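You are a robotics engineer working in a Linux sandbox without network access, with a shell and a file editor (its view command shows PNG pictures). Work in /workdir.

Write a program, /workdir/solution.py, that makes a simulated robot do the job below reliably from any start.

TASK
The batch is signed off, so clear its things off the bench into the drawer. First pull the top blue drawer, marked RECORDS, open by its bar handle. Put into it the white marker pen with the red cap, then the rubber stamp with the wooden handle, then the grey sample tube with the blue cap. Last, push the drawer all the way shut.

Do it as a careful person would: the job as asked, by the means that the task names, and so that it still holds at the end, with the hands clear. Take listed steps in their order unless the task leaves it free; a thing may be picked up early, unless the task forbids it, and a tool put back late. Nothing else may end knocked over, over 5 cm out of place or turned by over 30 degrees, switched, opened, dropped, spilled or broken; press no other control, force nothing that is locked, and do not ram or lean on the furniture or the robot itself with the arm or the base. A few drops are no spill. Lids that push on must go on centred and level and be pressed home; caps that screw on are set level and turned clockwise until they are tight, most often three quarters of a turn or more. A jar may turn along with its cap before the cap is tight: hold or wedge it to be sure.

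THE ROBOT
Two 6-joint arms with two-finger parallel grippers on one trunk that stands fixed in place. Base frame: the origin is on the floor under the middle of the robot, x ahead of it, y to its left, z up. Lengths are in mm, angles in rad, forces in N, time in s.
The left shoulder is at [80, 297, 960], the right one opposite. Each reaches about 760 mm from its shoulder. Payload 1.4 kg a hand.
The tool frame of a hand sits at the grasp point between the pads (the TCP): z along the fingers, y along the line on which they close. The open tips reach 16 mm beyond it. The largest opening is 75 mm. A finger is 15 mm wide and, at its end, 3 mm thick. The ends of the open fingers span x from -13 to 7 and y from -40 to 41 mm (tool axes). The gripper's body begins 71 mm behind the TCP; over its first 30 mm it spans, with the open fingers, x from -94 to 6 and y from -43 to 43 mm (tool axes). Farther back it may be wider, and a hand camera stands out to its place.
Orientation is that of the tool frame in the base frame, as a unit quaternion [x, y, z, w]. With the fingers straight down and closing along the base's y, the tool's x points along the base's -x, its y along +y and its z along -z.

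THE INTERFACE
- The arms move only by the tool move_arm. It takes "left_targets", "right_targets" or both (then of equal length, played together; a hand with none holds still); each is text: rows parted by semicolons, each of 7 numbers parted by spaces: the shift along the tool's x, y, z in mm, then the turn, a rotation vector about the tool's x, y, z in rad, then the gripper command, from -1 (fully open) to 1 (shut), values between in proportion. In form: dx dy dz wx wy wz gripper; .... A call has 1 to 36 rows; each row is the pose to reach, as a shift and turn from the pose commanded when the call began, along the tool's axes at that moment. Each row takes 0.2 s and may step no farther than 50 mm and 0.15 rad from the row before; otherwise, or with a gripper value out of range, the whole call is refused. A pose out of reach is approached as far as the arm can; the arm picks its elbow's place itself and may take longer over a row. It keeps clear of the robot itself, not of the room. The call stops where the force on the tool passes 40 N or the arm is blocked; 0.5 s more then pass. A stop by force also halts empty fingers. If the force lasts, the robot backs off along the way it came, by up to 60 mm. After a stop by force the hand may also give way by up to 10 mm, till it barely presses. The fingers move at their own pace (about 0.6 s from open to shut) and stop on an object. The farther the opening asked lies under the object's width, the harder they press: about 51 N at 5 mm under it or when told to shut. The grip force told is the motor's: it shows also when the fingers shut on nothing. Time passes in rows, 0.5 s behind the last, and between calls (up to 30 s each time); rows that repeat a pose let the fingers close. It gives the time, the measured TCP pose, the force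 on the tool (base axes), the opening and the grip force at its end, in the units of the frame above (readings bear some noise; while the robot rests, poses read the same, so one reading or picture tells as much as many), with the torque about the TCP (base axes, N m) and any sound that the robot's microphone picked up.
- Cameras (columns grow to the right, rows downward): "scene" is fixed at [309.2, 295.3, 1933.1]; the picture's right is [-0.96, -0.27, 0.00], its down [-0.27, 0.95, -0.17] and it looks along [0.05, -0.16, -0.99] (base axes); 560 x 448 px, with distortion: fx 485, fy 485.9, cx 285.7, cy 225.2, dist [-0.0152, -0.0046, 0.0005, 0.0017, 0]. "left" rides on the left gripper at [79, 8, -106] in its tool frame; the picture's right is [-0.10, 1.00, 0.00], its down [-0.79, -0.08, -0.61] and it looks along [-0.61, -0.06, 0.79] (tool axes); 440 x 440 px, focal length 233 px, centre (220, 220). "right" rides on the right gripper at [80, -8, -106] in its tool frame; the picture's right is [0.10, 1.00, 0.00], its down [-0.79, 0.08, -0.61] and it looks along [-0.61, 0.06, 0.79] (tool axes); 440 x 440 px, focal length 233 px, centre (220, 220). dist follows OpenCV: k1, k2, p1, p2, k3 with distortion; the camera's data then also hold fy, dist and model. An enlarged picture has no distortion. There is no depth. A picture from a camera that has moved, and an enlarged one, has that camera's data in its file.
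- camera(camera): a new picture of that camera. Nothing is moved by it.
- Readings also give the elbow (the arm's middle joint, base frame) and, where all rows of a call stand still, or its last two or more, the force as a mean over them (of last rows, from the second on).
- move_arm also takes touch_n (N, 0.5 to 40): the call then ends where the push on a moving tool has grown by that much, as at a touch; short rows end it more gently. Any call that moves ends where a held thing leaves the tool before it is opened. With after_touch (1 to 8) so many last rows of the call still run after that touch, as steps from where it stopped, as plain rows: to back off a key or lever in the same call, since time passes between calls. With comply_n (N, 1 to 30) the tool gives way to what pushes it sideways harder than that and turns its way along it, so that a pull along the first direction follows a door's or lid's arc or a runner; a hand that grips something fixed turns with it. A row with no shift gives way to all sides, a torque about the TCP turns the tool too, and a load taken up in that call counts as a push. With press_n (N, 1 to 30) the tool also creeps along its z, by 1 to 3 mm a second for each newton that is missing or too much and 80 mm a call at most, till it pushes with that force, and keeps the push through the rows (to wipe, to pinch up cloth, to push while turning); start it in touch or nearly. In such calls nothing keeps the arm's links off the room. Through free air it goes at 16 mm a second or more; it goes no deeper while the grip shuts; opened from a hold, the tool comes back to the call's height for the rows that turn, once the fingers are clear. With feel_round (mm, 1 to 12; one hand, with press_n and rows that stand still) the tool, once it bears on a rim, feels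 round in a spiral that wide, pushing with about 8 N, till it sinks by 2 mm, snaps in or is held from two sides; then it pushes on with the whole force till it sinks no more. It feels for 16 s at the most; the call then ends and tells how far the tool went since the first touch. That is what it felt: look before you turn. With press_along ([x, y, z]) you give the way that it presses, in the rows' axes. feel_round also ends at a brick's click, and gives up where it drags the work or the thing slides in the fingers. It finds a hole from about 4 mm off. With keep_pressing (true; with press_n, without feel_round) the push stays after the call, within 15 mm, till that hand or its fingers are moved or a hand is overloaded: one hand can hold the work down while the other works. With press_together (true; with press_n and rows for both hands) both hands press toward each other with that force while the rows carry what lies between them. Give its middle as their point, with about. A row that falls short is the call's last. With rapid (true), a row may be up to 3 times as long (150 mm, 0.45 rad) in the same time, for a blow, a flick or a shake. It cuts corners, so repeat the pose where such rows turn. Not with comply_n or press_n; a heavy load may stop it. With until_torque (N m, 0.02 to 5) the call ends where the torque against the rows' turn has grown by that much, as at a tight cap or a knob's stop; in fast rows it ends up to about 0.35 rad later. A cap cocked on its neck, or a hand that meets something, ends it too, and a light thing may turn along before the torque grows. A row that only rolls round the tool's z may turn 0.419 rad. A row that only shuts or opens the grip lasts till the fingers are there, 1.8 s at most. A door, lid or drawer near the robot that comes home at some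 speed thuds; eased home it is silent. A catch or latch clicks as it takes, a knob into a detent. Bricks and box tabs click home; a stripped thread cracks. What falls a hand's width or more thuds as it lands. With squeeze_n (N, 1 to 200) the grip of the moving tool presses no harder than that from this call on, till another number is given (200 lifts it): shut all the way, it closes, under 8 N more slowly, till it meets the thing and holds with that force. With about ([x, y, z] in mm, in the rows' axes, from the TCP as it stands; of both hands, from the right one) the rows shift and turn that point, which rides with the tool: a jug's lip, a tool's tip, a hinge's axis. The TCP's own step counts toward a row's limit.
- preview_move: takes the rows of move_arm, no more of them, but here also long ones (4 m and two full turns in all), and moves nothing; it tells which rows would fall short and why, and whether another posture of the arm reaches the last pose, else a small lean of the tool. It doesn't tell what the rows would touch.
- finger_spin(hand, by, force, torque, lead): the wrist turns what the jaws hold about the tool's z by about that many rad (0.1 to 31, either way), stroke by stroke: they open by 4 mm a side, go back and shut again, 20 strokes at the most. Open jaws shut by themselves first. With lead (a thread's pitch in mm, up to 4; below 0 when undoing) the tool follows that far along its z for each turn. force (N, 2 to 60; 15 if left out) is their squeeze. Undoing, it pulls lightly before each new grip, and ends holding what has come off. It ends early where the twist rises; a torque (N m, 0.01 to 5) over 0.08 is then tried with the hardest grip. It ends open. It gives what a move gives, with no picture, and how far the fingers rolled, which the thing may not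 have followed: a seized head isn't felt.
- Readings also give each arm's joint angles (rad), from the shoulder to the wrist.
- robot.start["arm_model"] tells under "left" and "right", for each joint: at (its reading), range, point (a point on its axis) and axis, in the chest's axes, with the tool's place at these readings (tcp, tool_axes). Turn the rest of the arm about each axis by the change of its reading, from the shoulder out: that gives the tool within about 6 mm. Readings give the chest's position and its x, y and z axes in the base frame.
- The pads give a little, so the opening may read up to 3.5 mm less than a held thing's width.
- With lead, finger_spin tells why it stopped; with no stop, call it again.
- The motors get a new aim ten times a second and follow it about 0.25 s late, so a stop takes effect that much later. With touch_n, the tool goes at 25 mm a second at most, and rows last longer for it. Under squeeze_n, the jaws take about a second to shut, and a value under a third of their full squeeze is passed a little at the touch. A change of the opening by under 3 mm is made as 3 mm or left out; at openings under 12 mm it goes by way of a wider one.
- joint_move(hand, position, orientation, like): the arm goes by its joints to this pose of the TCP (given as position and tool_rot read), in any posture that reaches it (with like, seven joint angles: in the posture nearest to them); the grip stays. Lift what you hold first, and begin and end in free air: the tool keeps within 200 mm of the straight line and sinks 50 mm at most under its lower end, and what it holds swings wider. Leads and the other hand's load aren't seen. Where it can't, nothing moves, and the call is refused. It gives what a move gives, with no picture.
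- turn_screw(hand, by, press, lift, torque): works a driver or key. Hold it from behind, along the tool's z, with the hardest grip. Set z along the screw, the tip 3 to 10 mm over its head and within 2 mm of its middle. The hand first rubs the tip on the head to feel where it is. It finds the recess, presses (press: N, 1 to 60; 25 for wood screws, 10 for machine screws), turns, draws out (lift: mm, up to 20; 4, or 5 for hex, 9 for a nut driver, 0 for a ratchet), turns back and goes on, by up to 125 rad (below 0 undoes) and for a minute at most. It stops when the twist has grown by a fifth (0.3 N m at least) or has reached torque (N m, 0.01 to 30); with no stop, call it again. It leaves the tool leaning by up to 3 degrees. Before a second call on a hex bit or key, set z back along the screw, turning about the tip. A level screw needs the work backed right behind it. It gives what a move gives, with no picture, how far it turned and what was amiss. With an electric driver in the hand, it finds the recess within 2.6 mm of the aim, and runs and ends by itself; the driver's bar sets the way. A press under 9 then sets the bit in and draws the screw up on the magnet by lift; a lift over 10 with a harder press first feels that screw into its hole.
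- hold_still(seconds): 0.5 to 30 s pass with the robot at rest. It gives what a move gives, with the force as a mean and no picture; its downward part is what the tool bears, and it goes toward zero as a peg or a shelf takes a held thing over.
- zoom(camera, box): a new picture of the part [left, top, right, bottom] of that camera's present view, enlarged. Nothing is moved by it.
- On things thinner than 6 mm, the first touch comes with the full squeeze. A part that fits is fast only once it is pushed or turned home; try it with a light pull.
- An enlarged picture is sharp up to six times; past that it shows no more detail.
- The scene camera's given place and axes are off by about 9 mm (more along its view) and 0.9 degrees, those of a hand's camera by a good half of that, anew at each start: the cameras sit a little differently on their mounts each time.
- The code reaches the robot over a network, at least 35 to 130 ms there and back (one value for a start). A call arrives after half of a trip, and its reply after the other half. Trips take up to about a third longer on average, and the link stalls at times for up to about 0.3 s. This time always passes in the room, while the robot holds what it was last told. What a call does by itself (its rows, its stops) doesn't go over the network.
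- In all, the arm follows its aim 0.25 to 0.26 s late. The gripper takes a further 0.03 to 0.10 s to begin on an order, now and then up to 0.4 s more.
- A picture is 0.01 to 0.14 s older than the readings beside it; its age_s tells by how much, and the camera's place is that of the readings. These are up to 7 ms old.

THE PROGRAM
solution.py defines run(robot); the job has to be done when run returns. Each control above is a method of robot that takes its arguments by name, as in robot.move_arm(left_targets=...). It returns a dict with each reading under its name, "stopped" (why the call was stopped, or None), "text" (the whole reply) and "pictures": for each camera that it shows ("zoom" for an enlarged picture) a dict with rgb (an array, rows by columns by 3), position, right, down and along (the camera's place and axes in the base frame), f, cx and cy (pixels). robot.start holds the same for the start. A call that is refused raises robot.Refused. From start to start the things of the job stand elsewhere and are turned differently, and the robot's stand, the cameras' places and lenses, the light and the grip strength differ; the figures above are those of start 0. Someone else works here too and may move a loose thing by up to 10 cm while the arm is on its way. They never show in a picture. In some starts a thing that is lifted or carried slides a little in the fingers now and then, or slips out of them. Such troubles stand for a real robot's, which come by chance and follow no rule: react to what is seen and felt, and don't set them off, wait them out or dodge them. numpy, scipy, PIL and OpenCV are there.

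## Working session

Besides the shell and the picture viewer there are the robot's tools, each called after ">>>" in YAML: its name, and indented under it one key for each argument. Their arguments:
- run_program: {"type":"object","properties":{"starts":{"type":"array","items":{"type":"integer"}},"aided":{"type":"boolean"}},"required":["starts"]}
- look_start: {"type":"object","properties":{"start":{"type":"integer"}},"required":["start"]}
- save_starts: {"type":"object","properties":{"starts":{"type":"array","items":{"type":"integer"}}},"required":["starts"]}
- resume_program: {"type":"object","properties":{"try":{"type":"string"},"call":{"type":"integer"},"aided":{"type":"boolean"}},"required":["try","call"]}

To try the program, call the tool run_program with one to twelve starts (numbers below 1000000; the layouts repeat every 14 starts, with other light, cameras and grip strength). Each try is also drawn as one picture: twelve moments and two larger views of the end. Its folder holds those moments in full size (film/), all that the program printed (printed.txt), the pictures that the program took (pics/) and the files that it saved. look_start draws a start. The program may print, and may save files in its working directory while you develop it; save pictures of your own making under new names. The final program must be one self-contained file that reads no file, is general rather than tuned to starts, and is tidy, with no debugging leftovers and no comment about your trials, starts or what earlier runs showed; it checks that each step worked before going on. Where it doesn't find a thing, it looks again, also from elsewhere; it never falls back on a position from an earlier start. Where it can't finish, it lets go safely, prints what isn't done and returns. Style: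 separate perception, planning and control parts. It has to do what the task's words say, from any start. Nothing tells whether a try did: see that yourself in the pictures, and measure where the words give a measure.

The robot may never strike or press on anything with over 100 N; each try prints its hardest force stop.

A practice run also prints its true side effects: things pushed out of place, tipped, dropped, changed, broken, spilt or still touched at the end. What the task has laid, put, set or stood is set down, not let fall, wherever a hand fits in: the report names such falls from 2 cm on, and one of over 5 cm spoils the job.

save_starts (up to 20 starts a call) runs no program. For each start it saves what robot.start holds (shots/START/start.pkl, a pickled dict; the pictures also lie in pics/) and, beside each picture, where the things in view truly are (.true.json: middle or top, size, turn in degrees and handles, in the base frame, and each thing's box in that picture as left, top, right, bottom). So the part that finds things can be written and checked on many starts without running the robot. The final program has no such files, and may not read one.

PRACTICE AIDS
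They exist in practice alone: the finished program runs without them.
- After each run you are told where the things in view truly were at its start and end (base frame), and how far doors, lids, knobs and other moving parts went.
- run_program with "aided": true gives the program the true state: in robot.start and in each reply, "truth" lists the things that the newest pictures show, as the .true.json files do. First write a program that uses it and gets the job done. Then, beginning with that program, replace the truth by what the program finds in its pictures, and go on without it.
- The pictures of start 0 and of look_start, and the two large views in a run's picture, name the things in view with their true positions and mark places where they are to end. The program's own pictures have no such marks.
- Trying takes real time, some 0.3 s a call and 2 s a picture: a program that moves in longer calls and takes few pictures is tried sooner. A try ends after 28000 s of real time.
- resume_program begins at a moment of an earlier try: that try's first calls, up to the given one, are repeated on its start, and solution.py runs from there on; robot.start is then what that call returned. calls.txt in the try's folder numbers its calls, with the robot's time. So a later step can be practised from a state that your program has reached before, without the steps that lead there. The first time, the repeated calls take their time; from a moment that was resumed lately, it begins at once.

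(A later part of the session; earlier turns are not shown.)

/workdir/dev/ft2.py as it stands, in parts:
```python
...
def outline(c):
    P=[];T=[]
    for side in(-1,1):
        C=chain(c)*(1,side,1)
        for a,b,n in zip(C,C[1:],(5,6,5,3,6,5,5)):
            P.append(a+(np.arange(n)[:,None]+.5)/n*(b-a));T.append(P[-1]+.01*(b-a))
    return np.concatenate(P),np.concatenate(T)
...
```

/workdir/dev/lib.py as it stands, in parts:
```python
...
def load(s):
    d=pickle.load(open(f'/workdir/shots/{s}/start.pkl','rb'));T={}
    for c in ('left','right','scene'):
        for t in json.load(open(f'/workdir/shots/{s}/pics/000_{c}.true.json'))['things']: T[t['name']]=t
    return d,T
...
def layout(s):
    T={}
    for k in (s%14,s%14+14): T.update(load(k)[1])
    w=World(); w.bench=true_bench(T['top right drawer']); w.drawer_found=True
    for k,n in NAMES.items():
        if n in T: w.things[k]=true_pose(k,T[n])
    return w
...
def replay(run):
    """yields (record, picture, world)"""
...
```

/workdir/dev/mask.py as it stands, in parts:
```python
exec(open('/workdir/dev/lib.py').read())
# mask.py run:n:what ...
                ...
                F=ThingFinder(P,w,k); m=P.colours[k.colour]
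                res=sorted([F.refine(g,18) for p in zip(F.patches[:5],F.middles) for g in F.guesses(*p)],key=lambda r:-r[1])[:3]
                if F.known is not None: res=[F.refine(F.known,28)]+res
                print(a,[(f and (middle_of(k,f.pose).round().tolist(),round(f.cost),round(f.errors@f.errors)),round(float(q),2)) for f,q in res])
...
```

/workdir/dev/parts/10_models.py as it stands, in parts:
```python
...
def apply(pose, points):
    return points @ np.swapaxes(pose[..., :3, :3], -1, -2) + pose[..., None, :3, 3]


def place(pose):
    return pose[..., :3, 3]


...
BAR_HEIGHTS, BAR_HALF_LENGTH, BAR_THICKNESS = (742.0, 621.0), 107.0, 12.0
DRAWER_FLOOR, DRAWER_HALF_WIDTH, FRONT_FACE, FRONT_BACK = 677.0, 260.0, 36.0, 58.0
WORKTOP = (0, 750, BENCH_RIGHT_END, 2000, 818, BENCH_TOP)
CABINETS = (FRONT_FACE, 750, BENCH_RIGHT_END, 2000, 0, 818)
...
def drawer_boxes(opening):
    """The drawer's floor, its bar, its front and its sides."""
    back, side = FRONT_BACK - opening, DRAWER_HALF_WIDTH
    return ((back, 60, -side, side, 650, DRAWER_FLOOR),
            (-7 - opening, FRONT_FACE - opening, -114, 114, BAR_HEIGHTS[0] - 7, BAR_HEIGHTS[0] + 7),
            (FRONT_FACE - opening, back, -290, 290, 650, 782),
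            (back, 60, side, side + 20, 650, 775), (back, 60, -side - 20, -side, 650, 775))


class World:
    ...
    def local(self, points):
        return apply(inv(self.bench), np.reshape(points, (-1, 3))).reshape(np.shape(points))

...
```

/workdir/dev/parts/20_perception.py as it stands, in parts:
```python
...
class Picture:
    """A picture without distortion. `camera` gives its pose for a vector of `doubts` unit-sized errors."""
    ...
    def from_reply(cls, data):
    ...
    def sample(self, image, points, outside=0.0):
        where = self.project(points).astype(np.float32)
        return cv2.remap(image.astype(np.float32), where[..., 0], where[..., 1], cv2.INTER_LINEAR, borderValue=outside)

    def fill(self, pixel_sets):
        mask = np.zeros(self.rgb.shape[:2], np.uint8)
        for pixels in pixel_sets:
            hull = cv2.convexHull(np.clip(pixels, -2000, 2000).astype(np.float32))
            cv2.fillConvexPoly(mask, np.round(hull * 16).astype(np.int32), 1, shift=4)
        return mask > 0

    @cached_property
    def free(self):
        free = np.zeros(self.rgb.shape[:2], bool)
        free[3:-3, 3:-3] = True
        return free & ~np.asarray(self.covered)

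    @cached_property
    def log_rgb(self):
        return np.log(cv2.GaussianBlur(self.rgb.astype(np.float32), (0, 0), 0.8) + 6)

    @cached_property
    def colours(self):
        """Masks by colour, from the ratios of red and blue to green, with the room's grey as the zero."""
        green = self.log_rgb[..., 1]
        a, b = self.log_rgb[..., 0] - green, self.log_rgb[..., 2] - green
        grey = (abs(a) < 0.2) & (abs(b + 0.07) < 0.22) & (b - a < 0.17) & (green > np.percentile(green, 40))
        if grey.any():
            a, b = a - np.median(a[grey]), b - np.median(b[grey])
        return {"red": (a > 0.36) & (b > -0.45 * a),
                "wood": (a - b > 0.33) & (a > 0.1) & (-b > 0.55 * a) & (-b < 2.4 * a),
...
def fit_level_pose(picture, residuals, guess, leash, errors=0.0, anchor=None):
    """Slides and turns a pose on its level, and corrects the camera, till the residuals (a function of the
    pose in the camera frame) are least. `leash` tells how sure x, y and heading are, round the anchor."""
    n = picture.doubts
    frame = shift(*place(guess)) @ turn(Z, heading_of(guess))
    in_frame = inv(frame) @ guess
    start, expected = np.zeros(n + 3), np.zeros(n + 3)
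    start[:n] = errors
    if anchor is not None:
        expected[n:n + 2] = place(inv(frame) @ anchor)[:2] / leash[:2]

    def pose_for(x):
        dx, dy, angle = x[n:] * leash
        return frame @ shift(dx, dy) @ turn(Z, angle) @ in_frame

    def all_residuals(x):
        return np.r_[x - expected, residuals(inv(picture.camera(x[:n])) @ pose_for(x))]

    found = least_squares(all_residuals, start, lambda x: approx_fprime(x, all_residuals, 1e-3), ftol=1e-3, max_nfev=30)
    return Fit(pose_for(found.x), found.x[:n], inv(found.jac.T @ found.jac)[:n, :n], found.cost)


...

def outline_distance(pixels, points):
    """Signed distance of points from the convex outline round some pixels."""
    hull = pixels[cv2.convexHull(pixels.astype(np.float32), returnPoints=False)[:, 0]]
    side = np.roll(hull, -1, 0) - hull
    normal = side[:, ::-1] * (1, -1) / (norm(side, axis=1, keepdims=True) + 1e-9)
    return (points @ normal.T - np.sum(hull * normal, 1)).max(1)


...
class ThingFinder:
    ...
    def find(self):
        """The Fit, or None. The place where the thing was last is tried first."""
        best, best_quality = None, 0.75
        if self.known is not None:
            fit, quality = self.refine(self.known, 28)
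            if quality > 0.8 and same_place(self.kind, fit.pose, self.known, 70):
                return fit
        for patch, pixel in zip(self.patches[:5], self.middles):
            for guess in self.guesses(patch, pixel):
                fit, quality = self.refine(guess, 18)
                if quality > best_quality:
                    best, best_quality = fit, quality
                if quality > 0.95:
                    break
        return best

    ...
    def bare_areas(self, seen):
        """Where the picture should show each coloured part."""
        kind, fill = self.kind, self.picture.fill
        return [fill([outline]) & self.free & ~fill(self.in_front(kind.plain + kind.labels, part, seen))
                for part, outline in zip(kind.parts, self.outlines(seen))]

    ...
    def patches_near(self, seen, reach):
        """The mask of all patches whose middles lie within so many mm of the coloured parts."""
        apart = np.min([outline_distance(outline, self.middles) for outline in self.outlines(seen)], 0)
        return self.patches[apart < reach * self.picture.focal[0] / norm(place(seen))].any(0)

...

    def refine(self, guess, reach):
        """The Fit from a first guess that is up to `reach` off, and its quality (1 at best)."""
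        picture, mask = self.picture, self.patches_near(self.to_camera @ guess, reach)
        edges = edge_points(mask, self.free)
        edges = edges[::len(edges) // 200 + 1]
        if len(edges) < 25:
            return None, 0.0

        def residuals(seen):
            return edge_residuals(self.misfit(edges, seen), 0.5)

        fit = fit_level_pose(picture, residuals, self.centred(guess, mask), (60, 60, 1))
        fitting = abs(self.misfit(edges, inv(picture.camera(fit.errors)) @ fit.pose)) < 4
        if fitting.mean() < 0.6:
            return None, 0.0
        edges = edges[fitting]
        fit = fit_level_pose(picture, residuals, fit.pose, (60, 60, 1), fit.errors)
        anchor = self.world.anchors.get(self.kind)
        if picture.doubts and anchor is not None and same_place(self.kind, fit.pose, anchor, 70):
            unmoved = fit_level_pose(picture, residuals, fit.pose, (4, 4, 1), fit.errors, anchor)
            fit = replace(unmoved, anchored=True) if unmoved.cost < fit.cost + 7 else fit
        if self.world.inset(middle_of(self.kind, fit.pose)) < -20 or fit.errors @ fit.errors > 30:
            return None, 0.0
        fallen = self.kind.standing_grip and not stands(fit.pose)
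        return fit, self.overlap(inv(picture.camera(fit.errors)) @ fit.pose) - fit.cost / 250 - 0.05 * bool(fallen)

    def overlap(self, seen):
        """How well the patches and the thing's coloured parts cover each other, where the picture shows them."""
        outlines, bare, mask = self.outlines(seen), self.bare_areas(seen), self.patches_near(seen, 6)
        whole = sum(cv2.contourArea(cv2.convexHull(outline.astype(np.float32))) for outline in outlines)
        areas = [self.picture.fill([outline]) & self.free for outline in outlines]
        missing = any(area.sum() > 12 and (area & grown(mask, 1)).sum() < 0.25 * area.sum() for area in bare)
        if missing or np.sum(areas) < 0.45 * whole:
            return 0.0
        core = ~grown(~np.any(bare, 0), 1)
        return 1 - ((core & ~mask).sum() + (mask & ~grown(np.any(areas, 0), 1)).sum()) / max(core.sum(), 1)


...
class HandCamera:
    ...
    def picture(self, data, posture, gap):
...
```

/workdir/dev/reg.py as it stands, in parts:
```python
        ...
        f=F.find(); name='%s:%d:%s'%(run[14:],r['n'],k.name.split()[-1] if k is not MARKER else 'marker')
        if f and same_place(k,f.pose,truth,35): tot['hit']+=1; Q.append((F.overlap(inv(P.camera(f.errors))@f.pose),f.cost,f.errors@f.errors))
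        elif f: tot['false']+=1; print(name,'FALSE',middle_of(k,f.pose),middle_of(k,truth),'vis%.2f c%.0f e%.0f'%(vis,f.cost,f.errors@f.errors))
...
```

View /workdir/v/t.png

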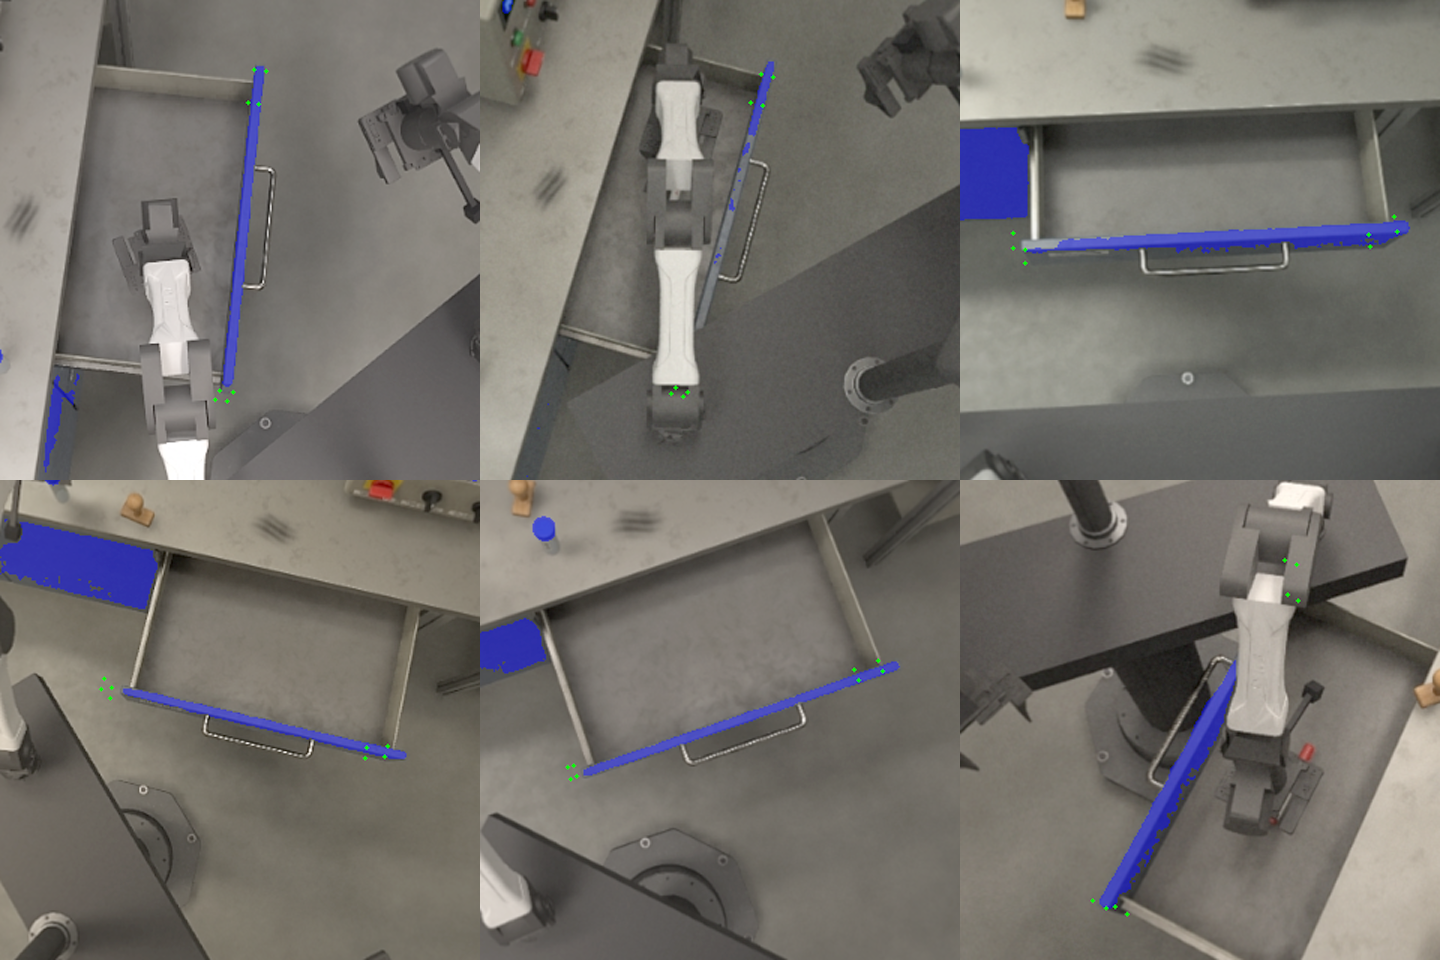

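```bash
cd /workdir && python3 - <<'E'
import json
for t in json.load(open('shots/0/pics/000_scene.true.json'))['things']:
    if 'drawer' in t['name']: print(t)
p='dev/parts/20_perception.py'; s=open(p).read()
s=s.replace('''    @cached_property
    def colours(self):
        """Masks by colour, from the ratios of red and blue to green, with the room's grey as the zero."""
        green = self.log_rgb[..., 1]
        a, b = self.log_rgb[..., 0] - green, self.log_rgb[..., 2] - green
        grey = (abs(a) < 0.2) & (abs(b + 0.07) < 0.22) & (b - a < 0.17) & (green > np.percentile(green, 40))
        if grey.any():
            a, b = a - np.median(a[grey]), b - np.median(b[grey])
''','''    @cached_property
    def chroma(self):
        """The log ratios of red and of blue to green, with the room's grey as the zero."""
        green = self.log_rgb[..., 1]
        a, b = self.log_rgb[..., 0] - green, self.log_rgb[..., 2] - green
        grey = (abs(a) < 0.2) & (abs(b + 0.07) < 0.22) & (b - a < 0.17) & (green > np.percentile(green, 40))
        return (a - np.median(a[grey]), b - np.median(b[grey])) if grey.any() else (a, b)

    @cached_property
    def colours(self):
        a, b = self.chroma
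''')
s=s.replace('''def outline_distance(''','''def find_front_end(picture, world):
    """How far along the bench the right end of the open drawer's blue front lies from where it is thought
    to be; None if it doesn't show."""
    x, y = np.arange(-20, 41, 3.0), np.arange(-110, 111, 2.0)
    grid = np.stack(np.broadcast_arrays(FRONT_FACE - world.opening + x[:, None], y - FRONT_HALF_WIDTH, FRONT_TOP), -1)
    a, b = picture.chroma
    blue = uniform_filter1d(picture.sample(b - a, apply(world.bench, grid)), 4, axis=0)
    along = uniform_filter1d(blue[np.argmax(blue[:, -25:].mean(1))], 16)
    step = along[24:-8] - along[8:-24]
    return y[16 + np.argmax(step)] if step.max() > 0.12 else None


def outline_distance(''')
s=s.replace('''        """The Fit, or None. The place where the thing was last is tried first."""
        best, best_quality = None, 0.75
        if self.known is not None:
            fit, quality = self.refine(self.known, 28)''','''        """The Fit, or None. The place where the thing was last is tried first; elsewhere more of it must show."""
        best, best_quality = None, 0.75
        if self.known is not None:
            fit, quality = self.refine(self.known, 28, 0.0)''')
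s=s.replace("fit, quality = self.refine(guess, 18)","fit, quality = self.refine(guess, 18, 0.4)")
s=s.replace("def refine(self, guess, reach):","def refine(self, guess, reach, least_shown):")
s=s.replace('''        return fit, self.overlap(inv(picture.camera(fit.errors)) @ fit.pose) - fit.cost / 250 - 0.05 * bool(fallen)

    def overlap(self, seen):
        """How well the patches and the thing's coloured parts cover each other, where the picture shows them."""
        outlines, bare, mask = self.outlines(seen), self.bare_areas(seen), self.patches_near(seen, 6)
        whole = sum(cv2.contourArea(cv2.convexHull(outline.astype(np.float32))) for outline in outlines)
        areas = [self.picture.fill([outline]) & self.free for outline in outlines]
''','''        overlap = self.overlap(inv(picture.camera(fit.errors)) @ fit.pose, least_shown)
        return fit, overlap - fit.cost / 250 - 0.05 * bool(fallen)

    def overlap(self, seen, least_shown):
        """How well the patches and the thing's coloured parts cover each other, where the picture shows them.
        It has to show about half of the thing, and the share `least_shown` of each part."""
        outlines, bare, mask = self.outlines(seen), self.bare_areas(seen), self.patches_near(seen, 6)
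        whole = np.array([cv2.contourArea(cv2.convexHull(outline.astype(np.float32))) for outline in outlines])
        areas = [self.picture.fill([outline]) & self.free for outline in outlines]
        shown = np.sum(areas, (1, 2))
''')
s=s.replace("if missing or np.sum(areas) < 0.45 * whole:","if missing or shown.sum() < 0.45 * whole.sum() or np.any(shown < least_shown * whole):")
s=s.replace("or fit.errors @ fit.errors > 30:","or fit.errors @ fit.errors > 22:")
open(p,'w').write(s)
p='dev/parts/10_models.py'; s=open(p).read()
s=s.replace("DRAWER_FLOOR, DRAWER_HALF_WIDTH, FRONT_FACE, FRONT_BACK = 677.0, 260.0, 36.0, 58.0\n","DRAWER_FLOOR, DRAWER_HALF_WIDTH = 677.0, 260.0\nFRONT_FACE, FRONT_BACK, FRONT_HALF_WIDTH, FRONT_TOP = 36.0, 58.0, 290.0, 782.0\n")
s=s.replace("(FRONT_FACE - opening, back, -290, 290, 650, 782)","(FRONT_FACE - opening, back, -FRONT_HALF_WIDTH, FRONT_HALF_WIDTH, 650, FRONT_TOP)")
open(p,'w').write(s)
E
sed -i 's/F.overlap(inv(P.camera(f.errors))@f.pose)/F.overlap(inv(P.camera(f.errors))@f.pose,0)/' dev/reg.py; sed -i 's/F.refine(g,18)/F.refine(g,18,.4)/; s/F.refine(F.known,28)/F.refine(F.known,28,0)/' dev/mask.py
cat > /tmp/a.py <<'E'
exec(open('/workdir/dev/lib.py').read())
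for run in sorted(glob.glob('/workdir/runs/015*')):
    recs=list(replay(run)); w=[w for r,P,w in recs if w.opening][0]; L=layout(int(run.split('start')[1]))
    off=np.mean([place(w.things[k])-place(L.things[k]) for k in w.things if k in L.things],0)
    out=[]
    for f in sorted(glob.glob(run+'/pics/*_scene.png'))[3:]:
        d=json.load(open(f[:-4]+'.json')); d['rgb']=cv2.imread(f)[...,::-1].copy(); out.append(find_front_end(Picture.from_reply(d),w))
    print(run[-7:],'expected',w.local(place(L.bench)+off)[:2],np.array(out,float))
E
python3 /tmp/a.py
```

```text
{'name': 'top right drawer', 'centre': [761.0, 188.0, 702.0], 'handles': [[618.0, 45.0, 742.0]], 'moves': 'slides', 'axis': [-0.71, -0.71, 0.0], 'now': 0.0, 'shut_open': [0.0, 400.0], 'box': [167, 143, 208, 220]}
start17 expected [  3.5  -13.86] [-10. -10. -10.]
start21 expected [ -3.08 -30.15] [-30. -30. -30.]
start23 expected [  0.64 -12.74] [-18. -18.]
start24 expected [  0.03 -35.66] [-38. -38. -38. -38.]
start25 expected [  5.83 -20.2 ] [-32. -32. -32. -32.]
start27 expected [-4.94 -6.08] [0. 0. 0.]
```

```bash
cd /workdir; ls; wc -l dev/parts/*.py dev/*.py; cat dev/build.sh; cat dev/parts/10_models.py
```

```text
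dev
pics
runs
shots
solution.py
start0
v
   333 dev/parts/10_models.py
   484 dev/parts/20_perception.py
   380 dev/parts/30_planning.py
   124 dev/parts/40_control.py
   403 dev/parts/50_job.py
    78 dev/base.py
    17 dev/col.py
    91 dev/debug.py
    20 dev/fit1.py
    12 dev/ft.py
    34 dev/ft2.py
    16 dev/g.py
    22 dev/kin0.py
    40 dev/lib.py
    20 dev/m1.py
    26 dev/mask.py
    36 dev/pnp.py
    35 dev/reg.py
    14 dev/show.py
    55 dev/sil.py
     9 dev/t1.py
    18 dev/t2.py
     5 dev/tb.py
    17 dev/tbar.py
    26 dev/tp.py
    13 dev/tp2.py
    16 dev/tt.py
    17 dev/tt2.py
  2361 total
#!/bin/bash
# dev/build.sh [final]
cd /workdir; cat dev/parts/[1-5]*.py > solution.py
[ "$1" = final ] || cat dev/debug.py >> solution.py
python3 -c "exec(open('solution.py').read())" && wc -l solution.py
"""Clear a marker pen, a rubber stamp and a sample tube off a bench into its top drawer.

The file has five parts: models, perception, planning, control and the job itself.
Lengths are in mm and angles in rad; a pose is a 4 x 4 matrix, and most functions
take stacks of poses or postures as well as single ones.
"""
from copy import copy
from dataclasses import dataclass, field, replace
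from functools import cached_property, partial
from typing import Callable

import cv2
import numpy as np
from numpy.linalg import inv, norm
from scipy.ndimage import uniform_filter1d
from scipy.optimize import approx_fprime, least_squares
from scipy.sparse.csgraph import dijkstra
from scipy.spatial.distance import cdist
from scipy.spatial.transform import Rotation

# ======================================================================================
# Models: geometry, the arms, the furniture and the three things
# ======================================================================================

X, Y, Z = 0, 1, 2
DEG = np.pi / 180


def identity(shape):
    return np.zeros(shape + (4, 4)) + np.eye(4)


def shift(x=0.0, y=0.0, z=0.0):
    pose = identity(np.broadcast(x, y, z).shape)
    pose[..., 0, 3], pose[..., 1, 3], pose[..., 2, 3] = x, y, z
    return pose


def turn(axis, angle):
    i, j = (axis + 1) % 3, (axis + 2) % 3
    pose = identity(np.shape(angle))
    pose[..., i, i] = pose[..., j, j] = np.cos(angle)
    pose[..., j, i] = np.sin(angle)
    pose[..., i, j] = -np.sin(angle)
    return pose


def apply(pose, points):
    return points @ np.swapaxes(pose[..., :3, :3], -1, -2) + pose[..., None, :3, 3]


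def place(pose):
    return pose[..., :3, 3]


def unit(vector):
    return vector / norm(vector, axis=-1, keepdims=True)


def rotation_vector(pose):
    return Rotation.from_matrix(pose[..., :3, :3]).as_rotvec()


def nudged(pose, offset, rotation):
    """The pose shifted, and turned about its own origin, along the outer frame's axes."""
    result = shift(*offset) @ pose
    result[:3, :3] = Rotation.from_rotvec(rotation).as_matrix() @ pose[:3, :3]
    return result


def combinations(*values):
    return [grid.ravel() for grid in np.meshgrid(*values, indexing="ij")]


def balls_along(start, end, radius, count):
    return np.c_[np.linspace(start, end, count), np.full(count, radius)]


def moved_balls(pose, balls):
    centres = apply(pose, balls[:, :3])
    return np.concatenate([centres, np.broadcast_to(balls[:, 3:], centres.shape[:-1] + (1,))], -1)


POINTING_DOWN = turn(Y, np.pi)
WIDEST_GAP = 75.0
TIP_REACH = 16.0
JOINT_LOW = np.array([-2.583, -1.536, 0.48, -1.536, 0.035, -2.059])  # the elbow is kept bent
JOINT_HIGH = np.array([3.019, 2.059, 3.054, 1.536, 3.107, 2.059])
# Sections through a finger, from tip to root: tool z, least and greatest tool x, thickness.
FINGER_SECTIONS = ((16, -12, 5, 3), (0, -26, 5, 7), (-17, -39, 5, 12), (-34, -53, 5, 17), (-62, -92, 5, 25))


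def finger_corners(gap, side):
    return np.array([(x, side * (gap / 2 + y), z) for z, low, high, thick in FINGER_SECTIONS
                     for x in (low, high) for y in (0, thick)])


def finger_balls(gap):
    rows = []
    for count, (z, low, high, thick) in zip((2, 3, 3, 3, 4), FINGER_SECTIONS):
        r = max(thick / 2, 3)
        for y in (-(gap + thick) / 2, (gap + thick) / 2):
            rows.append(balls_along((low + r, y, min(z, 13)), (high - r, y, min(z, 13)), r, count))
    return np.concatenate(rows)


class ArmModel:
    """Kinematics and shape of one arm. Postures are motor readings; `errors` holds what the hand camera
    has shown about how the true arm differs from them: six joint offsets and a shift of the foot."""

    UPPER_ARM, FOREARM, WRIST, HAND = 264.0, (245.0, 0.0, 60.0), 74.0, (44.0, 0.0, 166.3)

    def __init__(self, side, mount):
        self.side, self.sign = side, 1 if side == "left" else -1
        self.mount = mount  # the hand camera in the tool frame
        self.foot = np.array([60.0, 300.0 * self.sign, 960.0])
        self.errors = np.zeros(9)
        rail = [balls_along((x, -31, -79), (x, 31, -79), 15, 3) for x in (-9, -32, -56, -79)]
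        motor = balls_along((-44, 0, -115), (-44, 0, -175), 32, 3)
        stalk = balls_along((0, 4 * self.sign, -124), (70, 8 * self.sign, -124), 8, 5)
        self.hand_balls = np.concatenate(rail + [motor, stalk, [(99, 8 * self.sign, -121, 22)]])

    def links(self, posture, errors=None):
        errors = self.errors if errors is None else errors
        q = np.moveaxis(posture + errors[:6], -1, 0)
        base = shift(*(self.foot + errors[6:])) @ turn(Z, -self.sign * q[0])
        upper = base @ shift(20) @ turn(Y, q[1])
        fore = upper @ shift(z=self.UPPER_ARM) @ turn(Y, q[2] - np.pi / 2)
        wrist = fore @ shift(*self.FOREARM) @ turn(Y, q[3])
        roll = wrist @ shift(self.WRIST) @ turn(Z, self.sign * (q[4] - np.pi / 2)) @ turn(X, -self.sign * q[5])
        return upper, fore, wrist, roll @ (turn(Y, np.pi / 2) @ shift(*self.HAND))

    def tool(self, posture, errors=None):
        return self.links(posture, errors)[-1]

    def solve(self, tool):
        """The posture that gives a tool pose; NaN where it is too far away."""
        centre = place(tool @ shift(*-np.array(self.HAND))) - self.foot - self.errors[6:]
        heading = np.arctan2(centre[..., 1], centre[..., 0])
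        m = turn(Z, -heading) @ tool @ turn(Y, -np.pi / 2)
        pitch = np.arctan2(-m[..., 2, 0], m[..., 0, 0])
        yaw = np.arcsin(np.clip(m[..., 1, 0], -1, 1))
        roll = np.arctan2(-m[..., 1, 2], m[..., 1, 1])
        out = norm(centre[..., :2], axis=-1) - 20 - self.WRIST * np.cos(pitch)
        up = centre[..., 2] + self.WRIST * np.sin(pitch)
        a, b = self.UPPER_ARM, norm(self.FOREARM)
        cosine = (out ** 2 + up ** 2 - a * a - b * b) / (2 * a * b)
        bend = np.arccos(np.where(abs(cosine) < 1, cosine, np.nan))
        shoulder = np.arctan2(out, up) - np.arctan2(b * np.sin(bend), a + b * np.cos(bend))
        elbow = bend + np.arctan2(self.FOREARM[2], self.FOREARM[0])
        return np.stack([-self.sign * heading, shoulder, elbow, pitch - shoulder - elbow + np.pi / 2,
                         np.pi / 2 + self.sign * yaw, -self.sign * roll], -1) - self.errors[:6]

    def body_balls(self, posture):
        """Balls that cover the upper arm, the forearm with the wrist, and the hand; and the tool pose."""
        upper, fore, wrist, tool = self.links(posture)
        fore_balls = np.r_[[(0, 0, 0, 46)], balls_along((30, 0, 50), (245, 0, 60), 40, 5)]
        wrist_balls = np.array([(30, 0, 15, 42), (74, 0, 60, 42)], float)
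        return (moved_balls(upper, balls_along((0, 0, 90), (0, 0, 210), 32, 3)),
                np.concatenate([moved_balls(fore, fore_balls), moved_balls(wrist, wrist_balls)], -2),
                moved_balls(tool, self.hand_balls), tool)


def joint_room(posture):
    """How far a posture is from the nearest joint limit; negative if it cannot be taken."""
    return np.nan_to_num(np.minimum(posture - JOINT_LOW, JOINT_HIGH - posture), nan=-1.0).min(-1)


# Boxes are (x from, x to, y from, y to, z from, z to). The robot's own are in the base frame.
ROBOT_BOXES = np.array([(-65, 175, -415, 415, 860, 893), (-70, 110, -70, 70, 0, 860),
                        (-65, -5, -30, 30, 893, 1420), (-150, 130, -150, 150, 1420, 1750)], float)

# The bench frame lies on the floor under the middle of the shut drawer's bar, which is in line
# with the bench's front edge: x runs into the bench and y along it to the left.
BENCH_TOP, BENCH_RIGHT_END, FREE_DEPTH = 850.0, -380.0, 300.0
BAR_HEIGHTS, BAR_HALF_LENGTH, BAR_THICKNESS = (742.0, 621.0), 107.0, 12.0
DRAWER_FLOOR, DRAWER_HALF_WIDTH = 677.0, 260.0
FRONT_FACE, FRONT_BACK, FRONT_HALF_WIDTH, FRONT_TOP = 36.0, 58.0, 290.0, 782.0
WORKTOP = (0, 750, BENCH_RIGHT_END, 2000, 818, BENCH_TOP)
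CABINETS = (FRONT_FACE, 750, BENCH_RIGHT_END, 2000, 0, 818)
LOWER_BARS = (-8, 40, -115, 115, 0, 630)
DOOR_HANDLES = (-8, 40, 600, 1000, 0, 818)
INSTRUMENTS = (FREE_DEPTH, 750, -55, 2000, BENCH_TOP, 1010)
BACK_ROW = (480, 750, -55, 2000, BENCH_TOP, 1400)
CONTROL_BOX = (128, 750, -385, -50, BENCH_TOP, 1200)
SIDE_TABLE = (-20, 750, -1300, BENCH_RIGHT_END, 0, 1200)
FURNITURE = (WORKTOP, CABINETS, LOWER_BARS, DOOR_HANDLES, INSTRUMENTS, BACK_ROW, CONTROL_BOX, SIDE_TABLE)
OVER_THE_THINGS = (-20, FREE_DEPTH, BENCH_RIGHT_END, 2000, BENCH_TOP, 948)
UNEXPLORED_BENCH = ((-20, 750, -3000, 3000, 0, 948), (128, 750, -3000, 3000, 0, 1200))


def lathe(*profile):
    """Points round the z axis for (z, radius) pairs."""
    angle = np.arange(24) * 15 * DEG
    return np.concatenate([np.c_[r * np.cos(angle), r * np.sin(angle), np.full(24, z)] for z, r in profile])


def bevelled_block(half_x, half_y, low, high, bevel):
    half = np.array([half_x, half_y, (high - low) / 2]) - bevel
    corner = half + bevel * unit(np.array(combinations(*[[0.0, 1.0]] * 3)).T[1:])
    return np.concatenate([corner * s for s in np.array(combinations(*[[-1, 1]] * 3)).T]) + (0, 0, (low + high) / 2)


@dataclass(frozen=True, eq=False)
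class Kind:
    """The shape of a thing, in a frame whose z is its long axis."""
    name: str
    colour: str
    parts: tuple          # convex point sets that together make its coloured portion
    plain: tuple          # convex point sets of other colours, which hide the coloured ones behind them
    labels: tuple         # the same, for places that may or may not bear a label
    balls: np.ndarray     # cover for keeping clear of it
    rests: tuple          # its poses on a level surface at height 0
    standing_grip: tuple  # height and width where it is taken when it stands
    lying_grip: tuple     # the middle, half length and width of the stretch where it is taken when it lies


ON_ITS_SIDE = turn(Y, np.pi / 2)
MARKER = Kind(
    "marker pen", "red",
    (lathe((18, 9.5), (64.5, 9.5), (67.5, 7.4)), lathe((-67.5, 7.6), (-66.5, 8.3), (-61.5, 8.3))),
    (lathe((-61.5, 8.6), (18, 9)),), (),
    balls_along((0, 0, -58), (0, 0, 58), 10, 9),
    (shift(z=8.8) @ ON_ITS_SIDE,), (), (0, 48, 17))
STAMP = Kind(
    "rubber stamp", "wood",
    (bevelled_block(31, 16, 4.5, 18.5, 4), lathe((18.5, 8.5), (36.5, 6.6)),
     lathe((36.5, 6.6), (54.4, 13.4), (59.5, 15.1), (67.8, 14.5), (72, 11.8), (78, 0.5))),
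    (), tuple(bevelled_block(25, 0.5, 4, 15, 0.5) + (0, y, 0) for y in (-16.5, 16.5)),
    np.r_[balls_along((-18, 0, 8), (18, 0, 8), 18, 3), [(0, 0, 36, 10), (0, 0, 63, 15.5)]],
    (np.eye(4), shift(z=16) @ ON_ITS_SIDE @ turn(Z, np.pi / 2), shift(z=31) @ turn(Y, 107 * DEG)),
    (63, 30), (60, 0, 30))
TUBE = Kind(
    "sample tube", "blue",
    (lathe((83, 16.4), (96.5, 16.4), (97, 15.9)),),
    (lathe((0, 14), (83, 14)),), (),
    balls_along((0, 0, 12), (0, 0, 85), 17, 5),
    (np.eye(4), shift(z=14) @ turn(Y, 88.5 * DEG)),
    (89, 32.5), (52, 12, 28))
KINDS = (MARKER, STAMP, TUBE)


def stands(pose):
    return pose[2, 2] > 0.8


def heading_of(pose):
    """The turn about the vertical that brings a rest pose to this pose."""
    direction = pose[:3, X] if stands(pose) else pose[:3, Z]
    return np.arctan2(direction[1], direction[0])


def rest_of(kind, pose):
    level = turn(Z, -heading_of(pose)) @ pose
    return max(kind.rests, key=lambda rest: 3 * rest[2, 2] * level[2, 2] + 3 * rest[0, 2] * level[0, 2]
               + abs(rest[2, 0] * level[2, 0]) + abs(rest[2, 1] * level[2, 1]))


def middle_of(kind, pose):
    return apply(pose, kind.balls[:, :3]).mean(-2)


def drawer_boxes(opening):
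    """The drawer's floor, its bar, its front and its sides."""
    back, side = FRONT_BACK - opening, DRAWER_HALF_WIDTH
    return ((back, 60, -side, side, 650, DRAWER_FLOOR),
            (-7 - opening, FRONT_FACE - opening, -114, 114, BAR_HEIGHTS[0] - 7, BAR_HEIGHTS[0] + 7),
            (FRONT_FACE - opening, back, -FRONT_HALF_WIDTH, FRONT_HALF_WIDTH, 650, FRONT_TOP),
            (back, 60, side, side + 20, 650, 775), (back, 60, -side - 20, -side, 650, 775))


class World:
    """What is known of the room: the bench frame, how far the drawer is out and where the things are."""

    def __init__(self):
        self.bench = None
        self.drawer_found = False
        self.opening = 0.0
        self.things = {}
        self.anchors = {}  # where each thing was first seen since it last moved
        self.handled = set()  # the things that may have fallen over

    def put(self, kind, pose, anchored=False):
        self.things[kind] = pose
        if not anchored:
            self.anchors[kind] = pose

    def forget(self, kind):
        self.things.pop(kind, None)
        self.anchors.pop(kind, None)

    def without(self, *kinds):
        world = copy(self)
        world.things = {kind: pose for kind, pose in self.things.items() if kind not in kinds}
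        return world

    def beneath(self, kind, pose):
        """Where a thing comes to rest if it sinks straight down from a pose."""
        level = BENCH_TOP if self.local(middle_of(kind, pose))[0] > -5 else DRAWER_FLOOR
        return shift(*place(pose)[:2], level) @ turn(Z, heading_of(pose)) @ rest_of(kind, pose)

    def local(self, points):
        return apply(inv(self.bench), np.reshape(points, (-1, 3))).reshape(np.shape(points))

    def furniture(self):
        return FURNITURE + drawer_boxes(self.opening) if self.drawer_found else UNEXPLORED_BENCH

    def supports(self, pose):
        """The furniture that a thing at this pose rests on."""
        return (WORKTOP, CABINETS) if pose[2, 3] > BENCH_TOP - 50 else drawer_boxes(self.opening)[:1]

    def bench_inset(self, points):
        """How far points lie within the free part of the bench, seen from above."""
        x, y, _ = np.moveaxis(self.local(points), -1, 0)
        inset = np.minimum(x, FREE_DEPTH + 30 - x)
        if not self.drawer_found:
            return inset
        return np.minimum.reduce([inset, y - BENCH_RIGHT_END, np.maximum(y - CONTROL_BOX[3], CONTROL_BOX[0] - x)])

    def drawer_inset(self, points):
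        x, y, _ = np.moveaxis(self.local(points), -1, 0)
        return np.minimum.reduce([x - FRONT_BACK + self.opening, 120 - x, DRAWER_HALF_WIDTH - abs(y)])

    def inset(self, points):
        return np.maximum(self.bench_inset(points), self.drawer_inset(points))

    def in_drawer(self, kind):
        return kind in self.things and self.things[kind][2, 3] < BENCH_TOP - 50

    def thing_balls(self, kinds):
        return np.concatenate([np.zeros((0, 4))] + [moved_balls(self.things[k], k.balls) for k in kinds])
```

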